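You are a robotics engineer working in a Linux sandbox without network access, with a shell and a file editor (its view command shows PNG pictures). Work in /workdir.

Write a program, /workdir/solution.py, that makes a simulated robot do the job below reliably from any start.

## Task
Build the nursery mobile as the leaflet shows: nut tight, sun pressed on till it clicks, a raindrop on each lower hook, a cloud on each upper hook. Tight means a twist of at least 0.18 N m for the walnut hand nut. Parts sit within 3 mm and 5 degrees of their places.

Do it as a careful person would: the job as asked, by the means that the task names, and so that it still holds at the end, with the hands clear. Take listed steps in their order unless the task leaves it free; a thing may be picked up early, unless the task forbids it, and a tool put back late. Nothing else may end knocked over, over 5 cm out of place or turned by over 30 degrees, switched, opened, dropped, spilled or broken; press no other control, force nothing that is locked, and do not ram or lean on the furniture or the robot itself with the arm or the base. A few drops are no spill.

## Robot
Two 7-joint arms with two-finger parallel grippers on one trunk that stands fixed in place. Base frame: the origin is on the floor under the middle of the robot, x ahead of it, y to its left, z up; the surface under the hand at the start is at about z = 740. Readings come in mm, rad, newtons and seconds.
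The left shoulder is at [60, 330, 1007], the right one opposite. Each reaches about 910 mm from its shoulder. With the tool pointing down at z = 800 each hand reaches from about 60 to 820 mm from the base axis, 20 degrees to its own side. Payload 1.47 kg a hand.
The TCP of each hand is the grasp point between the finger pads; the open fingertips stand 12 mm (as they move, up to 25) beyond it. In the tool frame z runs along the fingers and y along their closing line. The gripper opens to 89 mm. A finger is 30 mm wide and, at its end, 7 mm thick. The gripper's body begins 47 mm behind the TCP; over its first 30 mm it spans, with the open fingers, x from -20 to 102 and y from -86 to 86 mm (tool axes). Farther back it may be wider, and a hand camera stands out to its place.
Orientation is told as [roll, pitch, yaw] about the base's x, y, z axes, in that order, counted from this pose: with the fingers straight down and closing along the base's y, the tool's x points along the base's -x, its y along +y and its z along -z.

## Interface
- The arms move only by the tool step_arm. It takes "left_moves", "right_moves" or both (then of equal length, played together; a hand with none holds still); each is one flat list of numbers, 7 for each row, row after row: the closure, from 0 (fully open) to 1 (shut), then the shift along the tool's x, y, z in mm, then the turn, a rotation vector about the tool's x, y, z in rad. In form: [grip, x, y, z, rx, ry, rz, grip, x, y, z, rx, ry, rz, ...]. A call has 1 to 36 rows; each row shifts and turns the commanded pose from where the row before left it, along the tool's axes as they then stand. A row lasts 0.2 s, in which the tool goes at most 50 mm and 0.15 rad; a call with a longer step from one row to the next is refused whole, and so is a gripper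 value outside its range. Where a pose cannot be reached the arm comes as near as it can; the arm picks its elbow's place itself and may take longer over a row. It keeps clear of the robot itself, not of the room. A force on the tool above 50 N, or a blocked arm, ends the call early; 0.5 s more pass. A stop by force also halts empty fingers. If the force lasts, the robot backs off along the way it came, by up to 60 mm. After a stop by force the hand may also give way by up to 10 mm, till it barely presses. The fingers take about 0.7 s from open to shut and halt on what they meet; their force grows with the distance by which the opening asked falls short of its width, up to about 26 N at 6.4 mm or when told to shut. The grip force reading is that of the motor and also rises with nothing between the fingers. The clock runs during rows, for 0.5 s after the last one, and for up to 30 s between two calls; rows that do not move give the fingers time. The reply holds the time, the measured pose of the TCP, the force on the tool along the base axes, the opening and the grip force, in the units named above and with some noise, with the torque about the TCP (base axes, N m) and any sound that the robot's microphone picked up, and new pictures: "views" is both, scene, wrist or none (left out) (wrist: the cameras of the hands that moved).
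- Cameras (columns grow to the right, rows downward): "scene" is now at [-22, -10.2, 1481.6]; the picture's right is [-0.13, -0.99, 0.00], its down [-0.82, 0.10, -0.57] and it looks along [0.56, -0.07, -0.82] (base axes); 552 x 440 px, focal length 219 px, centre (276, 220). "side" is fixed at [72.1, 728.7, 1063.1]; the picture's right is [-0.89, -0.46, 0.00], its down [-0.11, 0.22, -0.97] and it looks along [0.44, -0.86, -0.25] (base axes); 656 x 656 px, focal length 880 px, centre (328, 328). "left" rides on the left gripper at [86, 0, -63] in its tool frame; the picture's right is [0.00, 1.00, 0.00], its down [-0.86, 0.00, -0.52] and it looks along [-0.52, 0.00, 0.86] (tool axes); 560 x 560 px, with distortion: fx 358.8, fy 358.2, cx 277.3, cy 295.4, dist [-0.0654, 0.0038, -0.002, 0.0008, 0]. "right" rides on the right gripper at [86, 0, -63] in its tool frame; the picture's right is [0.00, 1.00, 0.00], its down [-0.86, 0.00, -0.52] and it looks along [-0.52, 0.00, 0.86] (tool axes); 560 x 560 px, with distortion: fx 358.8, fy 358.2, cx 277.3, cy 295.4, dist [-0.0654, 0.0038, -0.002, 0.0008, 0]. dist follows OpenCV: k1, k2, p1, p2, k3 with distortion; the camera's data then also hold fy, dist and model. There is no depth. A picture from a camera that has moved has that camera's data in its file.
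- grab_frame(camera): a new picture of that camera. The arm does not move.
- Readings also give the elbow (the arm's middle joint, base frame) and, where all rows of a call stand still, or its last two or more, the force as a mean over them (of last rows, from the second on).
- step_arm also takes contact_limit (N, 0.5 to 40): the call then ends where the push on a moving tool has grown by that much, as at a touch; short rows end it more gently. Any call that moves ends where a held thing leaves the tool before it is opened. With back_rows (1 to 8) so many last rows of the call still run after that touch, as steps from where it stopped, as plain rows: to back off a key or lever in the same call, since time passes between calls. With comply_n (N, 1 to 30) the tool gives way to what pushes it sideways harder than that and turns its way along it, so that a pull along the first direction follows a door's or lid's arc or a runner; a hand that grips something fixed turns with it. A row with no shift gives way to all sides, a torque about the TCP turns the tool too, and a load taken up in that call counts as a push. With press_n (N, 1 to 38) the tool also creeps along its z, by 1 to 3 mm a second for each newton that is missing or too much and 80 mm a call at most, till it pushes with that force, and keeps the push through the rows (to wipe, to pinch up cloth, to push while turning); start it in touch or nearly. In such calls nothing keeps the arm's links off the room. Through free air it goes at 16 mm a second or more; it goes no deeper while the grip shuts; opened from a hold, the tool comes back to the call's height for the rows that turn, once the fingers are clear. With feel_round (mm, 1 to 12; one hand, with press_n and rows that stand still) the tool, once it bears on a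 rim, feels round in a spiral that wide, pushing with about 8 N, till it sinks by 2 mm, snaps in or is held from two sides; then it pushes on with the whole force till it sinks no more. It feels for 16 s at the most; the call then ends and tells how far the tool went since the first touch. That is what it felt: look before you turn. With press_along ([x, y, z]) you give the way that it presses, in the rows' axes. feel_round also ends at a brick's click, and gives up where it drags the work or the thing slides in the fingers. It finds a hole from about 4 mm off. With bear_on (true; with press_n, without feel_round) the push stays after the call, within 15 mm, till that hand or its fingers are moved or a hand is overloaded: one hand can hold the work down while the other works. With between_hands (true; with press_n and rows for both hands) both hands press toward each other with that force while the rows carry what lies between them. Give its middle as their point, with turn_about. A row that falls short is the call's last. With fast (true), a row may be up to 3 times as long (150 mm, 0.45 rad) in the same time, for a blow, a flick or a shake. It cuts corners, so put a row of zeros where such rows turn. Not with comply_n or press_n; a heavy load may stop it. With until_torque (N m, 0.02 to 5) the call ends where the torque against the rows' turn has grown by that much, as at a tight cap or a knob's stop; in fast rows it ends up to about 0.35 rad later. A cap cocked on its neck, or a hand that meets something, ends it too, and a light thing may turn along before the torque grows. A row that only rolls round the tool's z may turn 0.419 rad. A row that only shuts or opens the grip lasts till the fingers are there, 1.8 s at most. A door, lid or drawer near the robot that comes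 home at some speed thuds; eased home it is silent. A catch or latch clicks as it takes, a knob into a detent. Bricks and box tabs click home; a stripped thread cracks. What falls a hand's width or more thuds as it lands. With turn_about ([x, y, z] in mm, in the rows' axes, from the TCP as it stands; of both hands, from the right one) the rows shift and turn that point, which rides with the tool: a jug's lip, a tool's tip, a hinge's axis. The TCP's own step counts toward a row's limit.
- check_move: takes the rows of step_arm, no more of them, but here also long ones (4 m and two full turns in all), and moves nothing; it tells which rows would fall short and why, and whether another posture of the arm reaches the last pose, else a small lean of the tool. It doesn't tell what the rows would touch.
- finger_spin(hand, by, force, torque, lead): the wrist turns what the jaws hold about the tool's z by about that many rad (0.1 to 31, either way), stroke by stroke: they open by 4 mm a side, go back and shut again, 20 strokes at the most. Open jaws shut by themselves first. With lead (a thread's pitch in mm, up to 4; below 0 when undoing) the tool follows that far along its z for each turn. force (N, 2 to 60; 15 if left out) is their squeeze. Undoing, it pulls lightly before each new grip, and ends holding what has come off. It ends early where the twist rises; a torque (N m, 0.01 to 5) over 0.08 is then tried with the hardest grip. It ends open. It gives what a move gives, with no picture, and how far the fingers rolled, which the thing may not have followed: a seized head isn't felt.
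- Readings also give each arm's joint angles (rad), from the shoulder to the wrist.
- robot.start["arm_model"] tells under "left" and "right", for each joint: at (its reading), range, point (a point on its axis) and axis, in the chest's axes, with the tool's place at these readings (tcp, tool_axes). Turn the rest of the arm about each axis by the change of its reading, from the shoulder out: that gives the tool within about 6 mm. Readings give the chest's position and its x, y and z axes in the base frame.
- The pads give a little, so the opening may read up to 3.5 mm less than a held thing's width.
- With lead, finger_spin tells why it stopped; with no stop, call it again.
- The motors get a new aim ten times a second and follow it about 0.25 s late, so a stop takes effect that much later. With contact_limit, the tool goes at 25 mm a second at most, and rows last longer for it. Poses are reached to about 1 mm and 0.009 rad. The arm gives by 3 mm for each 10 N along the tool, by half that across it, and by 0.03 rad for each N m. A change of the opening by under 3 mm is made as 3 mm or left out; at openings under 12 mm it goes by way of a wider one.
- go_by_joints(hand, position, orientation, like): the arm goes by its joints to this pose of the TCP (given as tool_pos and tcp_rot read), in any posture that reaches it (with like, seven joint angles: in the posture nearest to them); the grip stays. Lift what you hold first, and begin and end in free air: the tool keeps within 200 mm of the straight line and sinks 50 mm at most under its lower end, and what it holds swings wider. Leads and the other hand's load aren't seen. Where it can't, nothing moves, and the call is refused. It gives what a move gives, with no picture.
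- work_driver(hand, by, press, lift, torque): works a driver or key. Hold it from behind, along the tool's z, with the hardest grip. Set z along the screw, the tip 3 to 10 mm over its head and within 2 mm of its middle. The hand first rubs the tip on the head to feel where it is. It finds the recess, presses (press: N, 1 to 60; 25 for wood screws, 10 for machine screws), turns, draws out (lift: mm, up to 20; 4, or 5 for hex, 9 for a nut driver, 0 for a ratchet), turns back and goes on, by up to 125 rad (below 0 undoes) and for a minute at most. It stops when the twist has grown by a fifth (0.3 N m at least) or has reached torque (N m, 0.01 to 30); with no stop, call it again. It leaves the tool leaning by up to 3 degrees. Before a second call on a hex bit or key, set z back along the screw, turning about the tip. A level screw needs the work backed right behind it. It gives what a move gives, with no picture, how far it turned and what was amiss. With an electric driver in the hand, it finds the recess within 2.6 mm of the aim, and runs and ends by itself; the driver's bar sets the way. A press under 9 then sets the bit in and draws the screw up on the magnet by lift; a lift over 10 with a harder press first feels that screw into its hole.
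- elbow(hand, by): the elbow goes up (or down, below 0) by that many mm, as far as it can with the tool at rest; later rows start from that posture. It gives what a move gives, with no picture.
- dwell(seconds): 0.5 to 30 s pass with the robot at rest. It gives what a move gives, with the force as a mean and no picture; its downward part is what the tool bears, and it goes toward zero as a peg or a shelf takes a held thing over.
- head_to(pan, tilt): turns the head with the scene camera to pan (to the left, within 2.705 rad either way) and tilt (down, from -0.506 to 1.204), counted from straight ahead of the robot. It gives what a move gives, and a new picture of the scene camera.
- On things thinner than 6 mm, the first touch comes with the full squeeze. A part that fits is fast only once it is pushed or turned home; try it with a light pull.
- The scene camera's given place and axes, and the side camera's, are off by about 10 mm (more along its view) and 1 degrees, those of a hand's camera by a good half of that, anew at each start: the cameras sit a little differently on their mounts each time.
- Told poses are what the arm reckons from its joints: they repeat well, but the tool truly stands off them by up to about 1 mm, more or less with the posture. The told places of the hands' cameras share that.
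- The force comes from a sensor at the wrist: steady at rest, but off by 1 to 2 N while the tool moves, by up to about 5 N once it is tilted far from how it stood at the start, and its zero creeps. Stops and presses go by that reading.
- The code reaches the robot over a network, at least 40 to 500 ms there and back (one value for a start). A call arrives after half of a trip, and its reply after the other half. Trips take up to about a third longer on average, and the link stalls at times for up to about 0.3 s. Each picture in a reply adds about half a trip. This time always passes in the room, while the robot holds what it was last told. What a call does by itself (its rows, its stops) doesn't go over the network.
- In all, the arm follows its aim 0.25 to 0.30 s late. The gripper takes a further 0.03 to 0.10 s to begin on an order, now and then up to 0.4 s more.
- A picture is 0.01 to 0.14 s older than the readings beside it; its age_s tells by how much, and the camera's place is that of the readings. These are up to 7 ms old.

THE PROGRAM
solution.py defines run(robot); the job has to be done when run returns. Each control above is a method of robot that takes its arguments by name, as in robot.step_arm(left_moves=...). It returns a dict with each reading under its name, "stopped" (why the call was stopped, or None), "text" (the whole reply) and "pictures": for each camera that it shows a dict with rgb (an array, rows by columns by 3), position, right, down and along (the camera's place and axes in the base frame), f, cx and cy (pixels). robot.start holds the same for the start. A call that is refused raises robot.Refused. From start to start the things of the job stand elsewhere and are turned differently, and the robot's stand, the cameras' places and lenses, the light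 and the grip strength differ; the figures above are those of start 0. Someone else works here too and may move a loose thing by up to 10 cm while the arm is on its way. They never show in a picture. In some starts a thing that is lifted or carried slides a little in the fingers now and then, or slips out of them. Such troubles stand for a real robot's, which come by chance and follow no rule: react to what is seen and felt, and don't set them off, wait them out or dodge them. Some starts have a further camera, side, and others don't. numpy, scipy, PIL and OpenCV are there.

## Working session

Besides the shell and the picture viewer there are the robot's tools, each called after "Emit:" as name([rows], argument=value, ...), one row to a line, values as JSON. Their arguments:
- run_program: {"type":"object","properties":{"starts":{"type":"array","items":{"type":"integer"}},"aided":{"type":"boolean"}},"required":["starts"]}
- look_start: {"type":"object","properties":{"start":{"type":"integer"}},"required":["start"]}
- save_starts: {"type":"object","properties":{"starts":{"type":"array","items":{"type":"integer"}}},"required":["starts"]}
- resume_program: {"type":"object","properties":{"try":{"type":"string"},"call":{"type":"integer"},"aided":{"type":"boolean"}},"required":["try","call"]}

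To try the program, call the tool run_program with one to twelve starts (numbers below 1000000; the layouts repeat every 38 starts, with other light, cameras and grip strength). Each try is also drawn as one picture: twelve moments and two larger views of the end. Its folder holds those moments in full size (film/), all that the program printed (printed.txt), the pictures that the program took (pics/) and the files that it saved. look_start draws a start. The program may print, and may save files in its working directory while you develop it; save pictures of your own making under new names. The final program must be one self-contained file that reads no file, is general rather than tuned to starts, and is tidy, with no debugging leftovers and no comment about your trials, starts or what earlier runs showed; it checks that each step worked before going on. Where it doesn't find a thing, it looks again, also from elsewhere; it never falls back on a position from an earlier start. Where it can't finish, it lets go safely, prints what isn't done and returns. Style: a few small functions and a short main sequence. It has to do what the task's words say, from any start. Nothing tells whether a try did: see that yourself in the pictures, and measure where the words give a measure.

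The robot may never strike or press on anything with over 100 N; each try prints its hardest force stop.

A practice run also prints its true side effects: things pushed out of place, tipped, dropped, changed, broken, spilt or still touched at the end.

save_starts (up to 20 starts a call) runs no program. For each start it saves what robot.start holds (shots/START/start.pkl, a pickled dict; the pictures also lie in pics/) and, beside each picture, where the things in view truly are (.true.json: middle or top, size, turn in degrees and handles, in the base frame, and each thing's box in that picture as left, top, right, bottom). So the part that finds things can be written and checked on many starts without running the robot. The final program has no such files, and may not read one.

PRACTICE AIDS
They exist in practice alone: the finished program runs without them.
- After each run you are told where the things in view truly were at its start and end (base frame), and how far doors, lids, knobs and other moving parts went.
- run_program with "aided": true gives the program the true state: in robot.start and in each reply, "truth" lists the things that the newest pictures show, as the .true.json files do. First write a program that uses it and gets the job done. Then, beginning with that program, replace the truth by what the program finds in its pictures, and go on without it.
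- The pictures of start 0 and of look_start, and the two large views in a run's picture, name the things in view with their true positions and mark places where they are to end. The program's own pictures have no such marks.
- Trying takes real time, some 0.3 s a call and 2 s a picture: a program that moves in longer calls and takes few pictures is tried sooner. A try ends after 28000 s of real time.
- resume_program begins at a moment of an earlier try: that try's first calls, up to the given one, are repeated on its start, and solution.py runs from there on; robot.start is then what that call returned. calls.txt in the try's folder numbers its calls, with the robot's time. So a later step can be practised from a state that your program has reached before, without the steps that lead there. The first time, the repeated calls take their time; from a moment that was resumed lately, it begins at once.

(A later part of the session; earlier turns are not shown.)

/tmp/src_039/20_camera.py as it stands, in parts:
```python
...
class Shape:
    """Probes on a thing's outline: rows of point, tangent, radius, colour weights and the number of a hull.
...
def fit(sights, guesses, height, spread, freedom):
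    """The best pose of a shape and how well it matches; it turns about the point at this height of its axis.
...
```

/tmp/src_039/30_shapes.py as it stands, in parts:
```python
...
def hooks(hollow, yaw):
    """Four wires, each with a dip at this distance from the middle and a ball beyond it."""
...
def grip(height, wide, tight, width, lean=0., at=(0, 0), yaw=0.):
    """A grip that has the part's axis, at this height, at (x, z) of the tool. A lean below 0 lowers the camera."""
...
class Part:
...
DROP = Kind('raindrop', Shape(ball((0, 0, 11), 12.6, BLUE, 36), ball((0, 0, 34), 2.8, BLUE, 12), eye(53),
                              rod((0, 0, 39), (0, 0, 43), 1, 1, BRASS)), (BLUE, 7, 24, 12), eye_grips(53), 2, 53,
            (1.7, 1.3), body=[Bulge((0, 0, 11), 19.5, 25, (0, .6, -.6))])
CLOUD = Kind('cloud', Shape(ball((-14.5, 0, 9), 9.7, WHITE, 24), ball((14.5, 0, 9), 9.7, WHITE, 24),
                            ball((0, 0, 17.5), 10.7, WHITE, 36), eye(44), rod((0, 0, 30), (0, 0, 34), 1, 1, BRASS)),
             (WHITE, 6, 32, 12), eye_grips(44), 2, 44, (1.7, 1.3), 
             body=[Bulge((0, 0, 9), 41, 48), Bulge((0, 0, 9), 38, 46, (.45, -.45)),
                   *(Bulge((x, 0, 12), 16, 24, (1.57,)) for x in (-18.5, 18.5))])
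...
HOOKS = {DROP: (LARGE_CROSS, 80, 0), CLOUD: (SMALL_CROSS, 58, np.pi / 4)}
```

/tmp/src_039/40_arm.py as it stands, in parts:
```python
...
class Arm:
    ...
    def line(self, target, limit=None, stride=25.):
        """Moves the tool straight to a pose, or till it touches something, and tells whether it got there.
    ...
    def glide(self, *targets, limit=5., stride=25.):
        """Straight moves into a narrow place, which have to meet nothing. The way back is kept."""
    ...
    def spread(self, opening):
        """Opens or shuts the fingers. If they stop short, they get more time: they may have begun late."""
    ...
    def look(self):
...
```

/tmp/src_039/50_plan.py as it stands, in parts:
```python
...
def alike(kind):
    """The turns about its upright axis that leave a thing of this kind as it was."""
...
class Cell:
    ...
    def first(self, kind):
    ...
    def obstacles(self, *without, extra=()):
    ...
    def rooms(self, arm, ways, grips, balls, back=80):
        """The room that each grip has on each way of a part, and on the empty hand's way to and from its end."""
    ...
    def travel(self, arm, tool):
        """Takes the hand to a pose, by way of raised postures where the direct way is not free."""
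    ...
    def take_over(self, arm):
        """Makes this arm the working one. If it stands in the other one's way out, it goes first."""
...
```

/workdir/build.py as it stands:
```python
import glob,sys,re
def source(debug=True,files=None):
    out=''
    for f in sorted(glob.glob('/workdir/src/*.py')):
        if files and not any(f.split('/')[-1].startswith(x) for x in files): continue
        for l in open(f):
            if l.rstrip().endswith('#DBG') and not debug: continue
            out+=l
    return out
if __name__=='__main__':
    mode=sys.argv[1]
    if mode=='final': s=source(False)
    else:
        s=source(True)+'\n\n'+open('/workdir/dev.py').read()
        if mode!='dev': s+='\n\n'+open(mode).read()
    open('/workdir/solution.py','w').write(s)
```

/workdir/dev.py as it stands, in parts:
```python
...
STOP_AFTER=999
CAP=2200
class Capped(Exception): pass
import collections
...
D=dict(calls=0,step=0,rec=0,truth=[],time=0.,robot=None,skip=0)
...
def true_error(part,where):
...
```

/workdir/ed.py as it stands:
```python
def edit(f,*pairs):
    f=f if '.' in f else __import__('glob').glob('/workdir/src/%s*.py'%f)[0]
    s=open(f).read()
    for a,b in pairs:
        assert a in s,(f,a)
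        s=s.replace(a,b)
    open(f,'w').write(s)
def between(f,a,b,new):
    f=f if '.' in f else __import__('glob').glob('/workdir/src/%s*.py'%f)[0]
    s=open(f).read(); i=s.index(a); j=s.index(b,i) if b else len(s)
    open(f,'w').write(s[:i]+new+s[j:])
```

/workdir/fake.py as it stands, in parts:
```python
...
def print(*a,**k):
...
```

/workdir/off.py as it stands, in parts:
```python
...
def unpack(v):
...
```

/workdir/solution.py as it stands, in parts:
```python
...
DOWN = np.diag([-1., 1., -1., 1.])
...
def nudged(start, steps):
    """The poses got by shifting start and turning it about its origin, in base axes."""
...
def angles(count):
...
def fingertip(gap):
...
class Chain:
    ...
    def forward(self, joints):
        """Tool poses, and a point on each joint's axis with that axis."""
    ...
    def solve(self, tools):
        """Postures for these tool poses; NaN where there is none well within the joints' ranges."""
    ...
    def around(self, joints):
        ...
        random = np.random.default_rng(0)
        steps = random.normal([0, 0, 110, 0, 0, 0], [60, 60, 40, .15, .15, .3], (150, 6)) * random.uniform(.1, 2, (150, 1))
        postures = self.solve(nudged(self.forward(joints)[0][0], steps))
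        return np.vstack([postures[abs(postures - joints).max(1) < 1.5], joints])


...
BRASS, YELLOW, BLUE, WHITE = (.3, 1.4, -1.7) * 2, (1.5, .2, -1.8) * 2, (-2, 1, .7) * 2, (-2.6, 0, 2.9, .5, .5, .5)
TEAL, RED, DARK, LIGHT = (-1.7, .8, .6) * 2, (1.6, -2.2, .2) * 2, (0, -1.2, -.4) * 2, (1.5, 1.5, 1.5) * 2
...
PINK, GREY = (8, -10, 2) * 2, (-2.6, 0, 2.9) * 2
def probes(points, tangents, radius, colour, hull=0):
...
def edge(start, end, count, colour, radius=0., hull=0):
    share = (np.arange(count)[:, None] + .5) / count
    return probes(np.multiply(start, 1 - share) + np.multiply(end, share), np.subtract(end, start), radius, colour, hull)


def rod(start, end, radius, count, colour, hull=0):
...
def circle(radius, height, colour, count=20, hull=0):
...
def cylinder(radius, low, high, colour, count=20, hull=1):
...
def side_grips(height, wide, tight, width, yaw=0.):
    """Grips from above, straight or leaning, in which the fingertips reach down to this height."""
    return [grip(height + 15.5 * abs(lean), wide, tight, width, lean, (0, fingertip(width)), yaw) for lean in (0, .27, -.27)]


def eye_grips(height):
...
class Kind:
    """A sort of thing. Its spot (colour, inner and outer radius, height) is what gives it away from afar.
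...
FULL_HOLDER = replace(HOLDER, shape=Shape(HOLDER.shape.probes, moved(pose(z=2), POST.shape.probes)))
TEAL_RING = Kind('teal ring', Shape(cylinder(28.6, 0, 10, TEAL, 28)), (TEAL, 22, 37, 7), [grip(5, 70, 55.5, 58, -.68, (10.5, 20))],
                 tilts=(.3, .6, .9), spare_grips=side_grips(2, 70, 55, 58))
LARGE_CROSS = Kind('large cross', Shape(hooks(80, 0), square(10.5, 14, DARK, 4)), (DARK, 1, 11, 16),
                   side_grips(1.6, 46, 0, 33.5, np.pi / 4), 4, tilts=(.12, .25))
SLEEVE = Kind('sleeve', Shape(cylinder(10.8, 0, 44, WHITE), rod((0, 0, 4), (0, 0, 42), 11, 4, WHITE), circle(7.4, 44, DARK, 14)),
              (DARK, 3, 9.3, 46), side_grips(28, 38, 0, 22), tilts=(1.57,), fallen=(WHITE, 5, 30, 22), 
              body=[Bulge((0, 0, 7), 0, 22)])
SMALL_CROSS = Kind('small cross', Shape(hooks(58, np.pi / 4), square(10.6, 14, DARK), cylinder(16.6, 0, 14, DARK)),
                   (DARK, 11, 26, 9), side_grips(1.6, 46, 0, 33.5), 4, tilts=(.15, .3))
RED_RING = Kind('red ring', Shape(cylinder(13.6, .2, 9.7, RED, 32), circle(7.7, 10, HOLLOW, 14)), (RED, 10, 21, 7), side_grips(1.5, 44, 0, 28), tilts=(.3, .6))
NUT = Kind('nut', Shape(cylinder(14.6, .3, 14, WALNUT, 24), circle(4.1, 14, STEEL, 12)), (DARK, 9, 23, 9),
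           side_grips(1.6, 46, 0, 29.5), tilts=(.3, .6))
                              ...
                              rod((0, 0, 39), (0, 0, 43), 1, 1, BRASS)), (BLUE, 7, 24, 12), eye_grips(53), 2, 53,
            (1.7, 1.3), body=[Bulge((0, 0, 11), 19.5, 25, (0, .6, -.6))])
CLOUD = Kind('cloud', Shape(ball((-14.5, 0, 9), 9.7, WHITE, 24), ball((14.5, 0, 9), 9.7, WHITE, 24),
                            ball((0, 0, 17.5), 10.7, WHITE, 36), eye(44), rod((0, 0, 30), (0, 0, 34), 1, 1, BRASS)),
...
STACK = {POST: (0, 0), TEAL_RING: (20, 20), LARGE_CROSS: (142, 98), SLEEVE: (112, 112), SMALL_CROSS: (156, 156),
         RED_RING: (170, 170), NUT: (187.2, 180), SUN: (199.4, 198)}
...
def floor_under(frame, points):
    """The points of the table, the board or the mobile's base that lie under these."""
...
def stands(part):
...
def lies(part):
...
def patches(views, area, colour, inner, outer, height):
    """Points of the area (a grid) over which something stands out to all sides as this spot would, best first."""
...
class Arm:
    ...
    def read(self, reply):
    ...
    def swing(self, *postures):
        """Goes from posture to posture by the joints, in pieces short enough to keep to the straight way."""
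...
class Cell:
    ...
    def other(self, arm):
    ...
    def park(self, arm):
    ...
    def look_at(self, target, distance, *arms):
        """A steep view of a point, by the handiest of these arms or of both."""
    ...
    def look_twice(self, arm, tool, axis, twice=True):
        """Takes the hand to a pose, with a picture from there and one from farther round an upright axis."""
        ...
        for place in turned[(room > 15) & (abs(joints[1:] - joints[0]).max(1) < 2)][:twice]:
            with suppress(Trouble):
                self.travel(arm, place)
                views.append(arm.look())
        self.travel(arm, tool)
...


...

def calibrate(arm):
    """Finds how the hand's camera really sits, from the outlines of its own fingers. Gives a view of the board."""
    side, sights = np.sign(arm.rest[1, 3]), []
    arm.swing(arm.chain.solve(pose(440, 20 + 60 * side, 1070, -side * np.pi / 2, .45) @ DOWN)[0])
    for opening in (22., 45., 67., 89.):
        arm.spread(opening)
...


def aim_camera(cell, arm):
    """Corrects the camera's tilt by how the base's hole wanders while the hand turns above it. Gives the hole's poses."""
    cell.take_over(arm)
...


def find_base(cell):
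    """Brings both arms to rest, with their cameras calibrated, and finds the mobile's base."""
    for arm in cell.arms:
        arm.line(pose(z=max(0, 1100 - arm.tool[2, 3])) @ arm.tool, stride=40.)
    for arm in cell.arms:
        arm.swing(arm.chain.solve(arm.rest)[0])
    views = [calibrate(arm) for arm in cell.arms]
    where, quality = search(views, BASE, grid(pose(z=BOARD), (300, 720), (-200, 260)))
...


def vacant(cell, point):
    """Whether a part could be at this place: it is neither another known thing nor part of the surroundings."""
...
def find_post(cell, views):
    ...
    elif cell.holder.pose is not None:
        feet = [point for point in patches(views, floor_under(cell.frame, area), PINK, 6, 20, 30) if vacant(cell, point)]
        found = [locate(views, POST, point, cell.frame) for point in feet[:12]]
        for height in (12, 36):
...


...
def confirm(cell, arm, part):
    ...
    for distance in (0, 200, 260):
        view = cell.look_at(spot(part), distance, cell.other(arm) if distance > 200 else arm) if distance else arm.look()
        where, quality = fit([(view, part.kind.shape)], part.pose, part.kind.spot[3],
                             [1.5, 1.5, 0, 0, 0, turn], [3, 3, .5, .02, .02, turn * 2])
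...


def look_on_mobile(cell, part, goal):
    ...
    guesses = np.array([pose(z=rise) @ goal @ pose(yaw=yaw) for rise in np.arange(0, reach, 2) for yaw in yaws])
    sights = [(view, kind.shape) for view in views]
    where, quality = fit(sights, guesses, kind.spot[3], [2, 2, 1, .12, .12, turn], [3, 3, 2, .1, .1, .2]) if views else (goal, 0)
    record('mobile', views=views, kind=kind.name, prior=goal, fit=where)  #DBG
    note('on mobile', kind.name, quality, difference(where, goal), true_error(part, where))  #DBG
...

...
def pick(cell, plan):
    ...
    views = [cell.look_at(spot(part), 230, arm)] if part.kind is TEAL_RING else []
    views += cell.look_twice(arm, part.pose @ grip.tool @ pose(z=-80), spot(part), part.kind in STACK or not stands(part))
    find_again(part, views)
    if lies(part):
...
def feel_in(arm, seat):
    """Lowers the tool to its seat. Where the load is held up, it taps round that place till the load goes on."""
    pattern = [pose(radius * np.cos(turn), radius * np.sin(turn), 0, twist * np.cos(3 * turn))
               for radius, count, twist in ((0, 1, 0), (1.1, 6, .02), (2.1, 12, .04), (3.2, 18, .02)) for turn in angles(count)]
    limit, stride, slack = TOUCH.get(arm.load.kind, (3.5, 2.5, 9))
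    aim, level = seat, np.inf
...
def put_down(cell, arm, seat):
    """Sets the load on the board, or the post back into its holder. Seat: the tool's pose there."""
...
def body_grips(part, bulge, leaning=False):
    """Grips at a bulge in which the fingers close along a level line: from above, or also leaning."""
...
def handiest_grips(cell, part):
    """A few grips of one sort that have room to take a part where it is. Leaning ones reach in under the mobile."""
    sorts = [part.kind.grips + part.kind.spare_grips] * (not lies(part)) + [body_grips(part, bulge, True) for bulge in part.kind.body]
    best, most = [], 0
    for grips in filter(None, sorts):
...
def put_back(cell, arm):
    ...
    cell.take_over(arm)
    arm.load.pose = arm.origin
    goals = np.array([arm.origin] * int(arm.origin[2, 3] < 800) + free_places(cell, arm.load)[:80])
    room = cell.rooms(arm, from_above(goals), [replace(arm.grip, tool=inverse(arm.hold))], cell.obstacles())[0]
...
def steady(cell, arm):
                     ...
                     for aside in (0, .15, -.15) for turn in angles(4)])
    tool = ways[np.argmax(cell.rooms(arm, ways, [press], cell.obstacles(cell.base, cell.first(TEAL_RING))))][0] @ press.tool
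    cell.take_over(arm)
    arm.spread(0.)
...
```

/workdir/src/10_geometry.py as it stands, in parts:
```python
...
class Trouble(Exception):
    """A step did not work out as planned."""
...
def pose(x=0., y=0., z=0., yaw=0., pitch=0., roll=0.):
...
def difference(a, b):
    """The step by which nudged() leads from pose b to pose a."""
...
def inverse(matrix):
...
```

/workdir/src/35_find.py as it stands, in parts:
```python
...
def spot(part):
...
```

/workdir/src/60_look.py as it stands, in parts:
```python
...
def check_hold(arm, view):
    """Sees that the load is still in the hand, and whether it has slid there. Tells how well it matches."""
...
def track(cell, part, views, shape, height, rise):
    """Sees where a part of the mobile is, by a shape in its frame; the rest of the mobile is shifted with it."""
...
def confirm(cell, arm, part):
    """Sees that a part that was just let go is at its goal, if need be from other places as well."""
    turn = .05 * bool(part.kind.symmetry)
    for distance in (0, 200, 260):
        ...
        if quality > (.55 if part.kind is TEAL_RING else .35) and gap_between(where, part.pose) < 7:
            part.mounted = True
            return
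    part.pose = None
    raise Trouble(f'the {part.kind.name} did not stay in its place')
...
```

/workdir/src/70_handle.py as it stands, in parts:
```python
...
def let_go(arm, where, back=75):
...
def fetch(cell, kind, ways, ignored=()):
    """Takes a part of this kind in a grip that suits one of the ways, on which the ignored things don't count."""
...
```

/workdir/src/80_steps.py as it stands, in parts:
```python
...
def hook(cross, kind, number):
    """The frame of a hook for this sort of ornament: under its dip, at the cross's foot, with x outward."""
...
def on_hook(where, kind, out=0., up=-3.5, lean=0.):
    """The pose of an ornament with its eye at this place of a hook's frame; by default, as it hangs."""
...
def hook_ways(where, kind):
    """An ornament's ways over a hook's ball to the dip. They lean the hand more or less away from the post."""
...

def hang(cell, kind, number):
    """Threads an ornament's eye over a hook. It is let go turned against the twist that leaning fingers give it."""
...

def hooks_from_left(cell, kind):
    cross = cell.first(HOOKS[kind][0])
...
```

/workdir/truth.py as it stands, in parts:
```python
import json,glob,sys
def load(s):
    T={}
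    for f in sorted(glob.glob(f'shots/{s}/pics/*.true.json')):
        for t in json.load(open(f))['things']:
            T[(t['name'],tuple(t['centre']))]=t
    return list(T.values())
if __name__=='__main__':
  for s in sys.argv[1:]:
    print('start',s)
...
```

```bash
cd /workdir; python - <<'E'
from ed import *
between('80','def hang(cell','def hooks_from_left','''def straighten(cell, part, cross, where):
    """Pinches a twisted ornament's eye beside the wire and lets it drop into the dip of its hook anew.

    It is let go turned against the twist that the leaning fingers give it as they open.
    """
    kind, part.pose, part.mounted = part.kind, None, False
    pinch = grip(kind.eye, 16, 0, 2.4, 0, (20, 13))
    ways = on_hook(where, kind, 0, 3, .4) @ alike(kind)
    room = np.array([cell.rooms(arm, ways[:, None], [pinch], cell.obstacles(cross))[0] for arm in cell.arms])
    arm, way = cell.arms[room.max(1).argmax()], ways[room.max(0).argmax()]
    if room.max() < 0:
        raise Trouble(f'there is no room to straighten the {kind.name}')
    cell.take_over(arm)
    arm.spread(pinch.wide)
    cell.travel(arm, way @ pinch.tool @ pose(z=-75))
    before = cross.pose
    track(cell, cross, [arm.look()], Shape(hooks(*HOOKS[kind][1:])), 11, .3)
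    way, where = cross.pose @ inverse(before) @ [way, where]
    arm.glide(way @ pinch.tool, limit=3.)
    arm.spread(pinch.tight)
    arm.line(pose(z=7) @ way @ pose(yaw=-.4 * way[2, 1]) @ pinch.tool)
    arm.load, arm.grip = part, pinch
    return confirm(cell, arm, let_go(arm, on_hook(where, kind)))


def hang(cell, kind, number):
    """Threads an ornament's eye over a hook."""
    cross = cell.first(HOOKS[kind][0])
    plan = fetch(cell, kind, hook_ways(hook(cross.pose, kind, number), kind), [cross])
    arm, way = plan.arm, inverse(cross.pose) @ plan.way
    cell.errand = plan.part, on_hook(hook(cross.pose, kind, number), kind)
    cell.travel(arm, plan.way[0] @ inverse(arm.hold))
    view = arm.look()
    check_hold(arm, view)
    track(cell, cross, [view], Shape(hooks(*HOOKS[kind][1:])), 11, .3)
    tools = cross.pose @ way @ inverse(arm.hold) @ pose(-1.2)
    arm.glide(tools[1], limit=3.)
    arm.glide(*tools[2:], limit=2.5, stride=4.)
    arm.line(tools[-1] @ pose(20.3 + 1.2, 0, 26) @ pose(yaw=TWIST.pop()) @ pose(-21.5, 0, -26)) if TWIST else None  #DBG
    twist = confirm(cell, arm, let_go(arm, on_hook(hook(cross.pose, kind, number), kind)))
    for _ in range(3):
        if twist > .07:
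            twist = straighten(cell, plan.part, cross, hook(cross.pose, kind, number))


''')
edit('60',('''is at its goal, if need be from other places as well."""
    turn = .05 * bool(part.kind.symmetry)''','''is at its goal, if need be from other places. Tells its twist there."""
    turn = .15 if part.kind.eye else .05 * bool(part.kind.symmetry)'''),
("""            part.mounted = True
            return
""","""            part.mounted = True
            return abs(difference(where, part.pose)[5])
"""))
edit('dev.py',('CAP=2200','CAP=2200\nTWIST=[]'))
E
cat > x/twist2.py <<'E'
RESUME=('039_start84',15); CAP=4000
TWIST=[.25,-.25]*4
E
grep STEP runs/039_start84/notes.txt | sed -n 15p; python build.py x/twist2.py
cat > t32.py <<'E'
from off import *
# confirm's yaw estimate with the wider search
out={DROP:[],CLOUD:[]}
for f in sorted(glob.glob('runs/039*/rec_*confirm.pkl')):
    r=pickle.load(open(f,'rb')); kind={'raindrop':DROP,'cloud':CLOUD}.get(r['kind'])
    if not kind: continue
    v=unpack(r['view']); D['truth']=r['truth']
    w,q=fit([(v,kind.shape)],r['prior'],kind.spot[3],[1.5,1.5,0,0,0,.15],[3,3,.5,.02,.02,.3])
    e=true_error(Part(kind),r['prior']); y=float(e.split('yaw')[1].split()[0]); s=np.degrees(difference(w,r['prior'])[5])
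    out[kind].append(s+y)
    if abs(s)>3 or abs(y)>3: print(f,kind.name,'true',-y,'seen %.1f q %.2f'%(s,q))
for k,v in out.items(): print(k.name,len(v),np.percentile(np.abs(v),[50,90,100]))
E
OMP_NUM_THREADS=1 python t32.py
```

```text
338 896s === STEP 15 hang raindrop 0
runs/039_start78/rec_514_confirm.pkl cloud true -15.0 seen -14.6 q 0.43
runs/039_start84/rec_455_confirm.pkl cloud true 18.0 seen 17.2 q 0.62
runs/039_start89/rec_546_confirm.pkl cloud true 13.0 seen 12.5 q 0.56
runs/039_start96/rec_410_confirm.pkl raindrop true 2.0 seen -4.9 q 0.65
raindrop 47 [0.32 0.97 6.94]
cloud 48 [0.4  0.97 1.74]
```

Emit:
resume_program(try="039_start84", call=338, aided=true)

```text
start 84: the program ran to its end; ended at 1417 s after 259 calls; force stops 0; side effects: none; picture: runs/044_start84/film.png
truly, at the start (base frame, mm): mobile post middle [628.0, 99.0, 852.0], turned -91.0 degrees; teal felt ring middle [616.0, 240.0, 752.0], turned -91.0 degrees; large hook cross middle [435.0, 184.0, 756.0], turned -91.0 degrees; white spacer sleeve middle [707.0, 227.0, 769.0], turned -176.0 degrees; small hook cross middle [580.0, -210.0, 756.0], turned -91.0 degrees; red spacer ring middle [402.0, -31.0, 752.0], turned -170.0 degrees; blue felt raindrop middle [393.0, -255.0, 779.0], turned 85.0 degrees; white felt cloud middle [468.0, -105.0, 774.0], turned 17.0 degrees; blue felt raindrop middle [400.0, -342.0, 772.0], turned 89.0 degrees; white felt cloud middle [486.0, -264.0, 774.0], turned -63.0 degrees; blue felt raindrop middle [374.0, -180.0, 779.0], turned 147.0 degrees; white felt cloud middle [468.0, -167.0, 774.0], turned -91.0 degrees; blue felt raindrop middle [338.0, -353.0, 748.0], turned 172.0 degrees; white felt cloud middle [471.0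, -342.0, 767.0], turned 132.0 degrees; walnut hand nut middle [361.0, -113.0, 754.0], turned 111.0 degrees; yellow felt sun middle [624.0, -101.0, 762.0], turned 50.0 degrees
truly, at the end (base frame, mm): mobile post middle [510.0, -9.0, 854.0], turned -91.0 degrees; teal felt ring middle [511.0, -9.0, 776.0], turned 87.0 degrees; large hook cross middle [510.0, -9.0, 858.0], turned -90.0 degrees; white spacer sleeve middle [509.0, -9.0, 885.0], turned -132.0 degrees; small hook cross middle [510.0, -9.0, 915.0], turned 179.0 degrees; red spacer ring middle [510.0, -9.0, 926.0], turned -155.0 degrees; blue felt raindrop middle [590.0, -10.0, 825.0], turned 93.0 degrees; white felt cloud middle [468.0, -49.0, 887.0], turned 134.0 degrees; blue felt raindrop middle [431.0, -9.0, 825.0], turned 89.0 degrees; white felt cloud middle [552.0, 31.0, 887.0], turned -46.0 degrees; blue felt raindrop middle [510.0, -89.0, 825.0], turned 180.0 degrees; white felt cloud middle [470.0, 33.0, 887.0], turned -137.0 degrees; blue felt raindrop middle [511.0, 70.0, 825.0], turned -1.0 degrees; white felt cloud middle [551.0, -51.0, 887.0], turned -136.0 degrees; walnut hand nut middle [510.0, -9.0, 938.0], turned 47.0 degrees; yellow felt sun middle [510.0, -9.0, 964.0], turned 3.0 degrees
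hang: there is no room to straighten the raindrop
```

```bash
cd /workdir; ./sh 044_start84 "hang" 80 150 | grep "STEP\|confirm\|TROUBLE\|STOP\|track"
```

```text
338 896s === STEP 15 hang raindrop 0
373 973s track large cross 0.82 [510.5 -8.5 848.9] [ 0.2 0.3 -0.1 0. -0. -0. ]
381 986s confirm raindrop 0.59 [-1.4 -0.4 0.1 0.7 0.3 10.9] TRUE e[ 1.3 0.5 -0.5] yaw -11 tilt 0/1
384 991s track large cross 0.80 [510.5 -8.5 848.7] [-0.1 -0. -0.3 0. -0.  0.4]
390 1004s confirm raindrop 0.68 [ 0.2 -2.1 0. -1.4 -0.1 0.1] TRUE e[-0.4 1.4 -0.5] yaw 0 tilt 0/1
390 1004s === STEP 16 hang raindrop 1
402 1030s track large cross 0.82 [510.2 -8. 849. ] [-0.2 0.6 0. -0. -0.  0.1]
410 1044s confirm raindrop 0.68 [ 0.3 0.9 0.1 0.5 0.7 -5.7] TRUE e[-0.8 1.1 -0.5] yaw 5 tilt 0/1
415 1055s track large cross 0.76 [510.6 -8.8 848.8] [ 0.4 -0.8 -0.2 0. -0.  0.2]
421 1068s confirm raindrop 0.77 [ 0.2 -0.3 0. -0.4 0.3 1.7] TRUE e[ 0.6 0.1 -0.5] yaw -2 tilt 0/0
421 1068s === STEP 17 hang raindrop 3
433 1094s track large cross 0.84 [510.5 -7.4 849. ] [-0.1 1.4 0. -0.  0. -0.2]
441 1108s confirm raindrop 0.70 [-0.2 1.1 0.1 0.4 -0.7 6.6] TRUE e[ 0.5 0.5 -0.5] yaw -7 tilt 0/1
441 1108s TROUBLE there is no room to straighten the raindrop
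448 1125s === STEP 18 hang raindrop 2
459 1147s track large cross 0.77 [509.9 -8.3 849. ] [-0.6 -0.9 0.  0.  0.  0.4]
467 1160s confirm raindrop 0.63 [ -0.2  1.4  0.1  0.3 -0.5 -10.7] TRUE e[ 0.3 -0.3 -0.5] yaw 11 tilt 0/1
470 1164s track large cross 0.79 [510.2 -7.7 849. ] [ 0.3 0.6 0.  0. -0. -0.2]
476 1178s confirm raindrop 0.78 [-0.1 0.8 0.  0.8 -0.3 1.1] TRUE e[ 0.4 1.4 -0.5] yaw -2 tilt 0/1
476 1178s === STEP 19 hang cloud 3
489 1205s track small cross 0.82 [509.6 -8.2 906.7] [-0.6 -0.5 -0.3 0.  0. -0.2]
497 1219s confirm cloud 0.79 [ 1.2 -0.9 0.1 0.2 -0.8 10.8] TRUE e[-1.3 0.8 -0. ] yaw -10 tilt 0/1
501 1227s track small cross 0.77 [510.2 -9. 906.9] [ 0.5 -0.8 -0.1 -0.  0.  0. ]
507 1240s confirm cloud 0.54 [ 0.8 0.5 0.1 0.3 -0.7 0.4] TRUE e[ 0.2 -0. -0. ] yaw -0 tilt 0/0
507 1240s === STEP 20 hang cloud 2
519 1264s track small cross 0.80 [510.8 -8.2 906.8] [ 0.6 0.8 -0.2 0.  0. -0.1]
527 1277s confirm cloud 0.60 [-1. -0.5 0.1 -0.1 0.1 -9.4] TRUE e[ 0.9 0.7 -0. ] yaw 9 tilt 0/0
530 1282s track small cross 0.63 [510.4 -8.4 906.9] [-0.4 -0.1 -0.1 0.  0. -0. ]
536 1295s confirm cloud 0.54 [-0.5 -0.4 0.1 -0.2 -0.  0.5] TRUE e[ 0.5 0.5 -0. ] yaw -1 tilt 0/1
536 1295s === STEP 21 hang cloud 0
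550 1325s track small cross 0.82 [510.1 -8.3 906.8] [-0.3 0. -0.2 0.  0. -0.1]
558 1339s confirm cloud 0.78 [ 0.7 -0.1 0.2 -0.4 0.2 7.7] TRUE e[-0.  0.9 0. ] yaw -7 tilt 0/1
563 1349s track small cross 0.75 [509.8 -8.1 907. ] [-0.3 0.2 -0.  0.  0.  0. ]
569 1362s confirm cloud 0.59 [-0.6 -0.4 -0. -1.  0.5 -0.1] TRUE e[-0.4 1.1 0. ] yaw 0 tilt 0/1
569 1362s === STEP 22 hang cloud 1
```

```bash
cd /workdir; python - <<'E'
from ed import *
edit('80',("""    ways = on_hook(where, kind, 0, 3, .4) @ alike(kind)
""","""    ways = np.concatenate([on_hook(where, kind, 0, 3, lean) @ alike(kind) for lean in (.1, .25, .4)])
"""),("""    for arm in cell.arms:
        with suppress(Trouble):
            cell.park(arm)
""","""    for arm in cell.arms if cell.frame is not None else ():
        with suppress(Trouble):
            cell.park(arm)
"""),
("""    tool = ways[np.argmax(cell.rooms(arm, ways, [press], cell.obstacles(cell.base, cell.first(TEAL_RING))))][0] @ press.tool
""","""    room = cell.rooms(arm, ways, [press], cell.obstacles(cell.base, cell.first(TEAL_RING)))
    tool = ways[room.argmax(), 0] @ press.tool
"""))
edit('70',("""    cell.take_over(arm)
    arm.load.pose = arm.origin
""","""    arm.load.pose = arm.origin
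"""),("""        with suppress(Trouble):
            return put_down(""","""        with suppress(Trouble):
            cell.take_over(arm)
            return put_down("""),
("""    views += cell.look_twice(arm, part.pose @ grip.tool @ pose(z=-80), spot(part), part.kind in STACK or not stands(part))
""","""    twice = part.kind in STACK or not stands(part)
    views += cell.look_twice(arm, part.pose @ grip.tool @ pose(z=-80), spot(part), twice)
"""),
("""    pattern = [pose(radius * np.cos(turn), radius * np.sin(turn), 0, twist * np.cos(3 * turn))
               for radius, count, twist in ((0, 1, 0), (1.1, 6, .02), (2.1, 12, .04), (3.2, 18, .02)) for turn in angles(count)]
""","""    rounds = (0, 1, 0), (1.1, 6, .02), (2.1, 12, .04), (3.2, 18, .02)
    pattern = [pose(radius * np.cos(turn), radius * np.sin(turn), 0, twist * np.cos(3 * turn))
               for radius, count, twist in rounds for turn in angles(count)]
"""),
("""    sorts = [part.kind.grips + part.kind.spare_grips] * (not lies(part)) + [body_grips(part, bulge, True) for bulge in part.kind.body]
""","""    sorts = [] if lies(part) else [part.kind.grips + part.kind.spare_grips]
    sorts += [body_grips(part, bulge, True) for bulge in part.kind.body]
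"""))
edit('60',("def calibrate(arm):","def calibrate(arm, shift):"),
("""    arm.swing(arm.chain.solve(pose(440, 20 + 60 * side, 1070, -side * np.pi / 2, .45) @ DOWN)[0])
""","""    arm.swing(arm.chain.solve(pose(440 + shift, 20 + 60 * side, 1070, -side * np.pi / 2, .45) @ DOWN)[0])
"""),("calibrate(arm) for arm","calibrate(arm, (0, 50, -50)[cell.setbacks % 3]) for arm"),
('''"""Corrects the camera's tilt by how the base's hole wanders while the hand turns above it. Gives the hole's poses."""''','''"""Corrects the camera's tilt by how the base's hole wanders as the hand turns over it. Gives the hole's poses."""'''),
("""        feet = [point for point in patches(views, floor_under(cell.frame, area), PINK, 6, 20, 30) if vacant(cell, point)]
""","""        feet = patches(views, floor_under(cell.frame, area), PINK, 6, 20, 30)
        feet = [point for point in feet if vacant(cell, point)]
"""),
("""    sights = [(view, kind.shape) for view in views]
    where, quality = fit(sights, guesses, kind.spot[3], [2, 2, 1, .12, .12, turn], [3, 3, 2, .1, .1, .2]) if views else (goal, 0)
""","""    if not views:
        return False
    sights = [(view, kind.shape) for view in views]
    where, quality = fit(sights, guesses, kind.spot[3], [2, 2, 1, .12, .12, turn], [3, 3, 2, .1, .1, .2])
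"""),
("""        view = cell.look_at(spot(part), distance, cell.other(arm) if distance > 200 else arm) if distance else arm.look()
""","""        looker = cell.other(arm) if distance > 200 else arm
        view = cell.look_at(spot(part), distance, looker) if distance else arm.look()
"""))
edit('10',("""        steps = random.normal([0, 0, 110, 0, 0, 0], [60, 60, 40, .15, .15, .3], (150, 6)) * random.uniform(.1, 2, (150, 1))
        postures = self.solve(nudged(self.forward(joints)[0][0], steps))
""","""        steps = random.normal([0, 0, 110, 0, 0, 0], [60, 60, 40, .15, .15, .3], (150, 6))
        postures = self.solve(nudged(self.forward(joints)[0][0], steps * random.uniform(.1, 2, (150, 1))))
"""))
edit('30',("""    return probes(np.multiply(start, 1 - share) + np.multiply(end, share), np.subtract(end, start), radius, colour, hull)
""","""    along = np.subtract(end, start)
    return probes(start + share * along, along, radius, colour, hull)
"""),("""    return [grip(height + 15.5 * abs(lean), wide, tight, width, lean, (0, fingertip(width)), yaw) for lean in (0, .27, -.27)]
""","""    return [grip(height + 15.5 * abs(lean), wide, tight, width, lean, (0, fingertip(width)), yaw)
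            for lean in (0, .27, -.27)]
"""),
("""(TEAL, 22, 37, 7), [grip(5, 70, 55.5, 58, -.68, (10.5, 20))],
                 tilts=""","""(TEAL, 22, 37, 7),
                 [grip(5, 70, 55.5, 58, -.68, (10.5, 20))], tilts="""),
("""SLEEVE = Kind('sleeve', Shape(cylinder(10.8, 0, 44, WHITE), rod((0, 0, 4), (0, 0, 42), 11, 4, WHITE), circle(7.4, 44, DARK, 14)),
              (DARK, 3, 9.3, 46), side_grips(28, 38, 0, 22), tilts=(1.57,), fallen=(WHITE, 5, 30, 22), 
""","""SLEEVE = Kind('sleeve', Shape(cylinder(10.8, 0, 44, WHITE), rod((0, 0, 4), (0, 0, 42), 11, 4, WHITE),
                              circle(7.4, 44, DARK, 14)),
              (DARK, 3, 9.3, 46), side_grips(28, 38, 0, 22), tilts=(1.57,), fallen=(WHITE, 5, 30, 22),
"""),("""HOLLOW, 14)), (RED, 10, 21, 7), side_grips""","""HOLLOW, 14)),
                (RED, 10, 21, 7), side_grips"""),("(1.7, 1.3), \n","(1.7, 1.3),\n"))
E
python build.py final; awk 'length>120{print FILENAME": "FNR": "length}' solution.py; grep -n ' $' solution.py; wc -l solution.py; python -m pyflakes solution.py 2>&1 | head; python - <<'E'
import ast,re,collections
s=open('/workdir/solution.py').read(); t=ast.parse(s)
names=[n.name for n in ast.walk(t) if isinstance(n,(ast.FunctionDef,ast.ClassDef))]
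for n in t.body:
    if isinstance(n,ast.Assign):
        names+=[x.id for tt in n.targets for x in ast.walk(tt) if isinstance(x,ast.Name)]
for n in names:
    if len(re.findall(r'\b'+n+r'\b',s))<2: print('unused',n)
E
```

```text
1640 solution.py
python3.13: No module named pyflakes
unused run
```

```bash
cd /workdir; export OMP_NUM_THREADS=1; rm -rf /tmp/src_045; cp -r src /tmp/src_045; timeout 200 python fake.py 8 9 2>&1 | tail -5; python build.py final; cp solution.py /tmp/final_045.py; grep -c DBG solution.py
```

```text
    try: step(cell,*a)
         ~~~~^^^^^^^^^
  File "<string>", line 1627, in hang
TypeError: '>' not supported between instances of 'NoneType' and 'float'
8 calls 236 picks 12 low [9.09, 10.99, 14.71, 14.87] 10s []
0
```

```bash
cd /workdir; export OMP_NUM_THREADS=1; grep -n "confirm" fake.py fake2.py | cut -c1-200; sed -i 's/^\(def confirm.*\)$/\1; return 0./' fake.py; timeout 200 python fake.py 8 9 2>&1 | tail -3
```

```text
fake.py:60:def confirm(c,a,p): p.mounted=True
8 calls 341 picks 19 low [9.09, 10.99, 14.71, 14.87] 16s []
```

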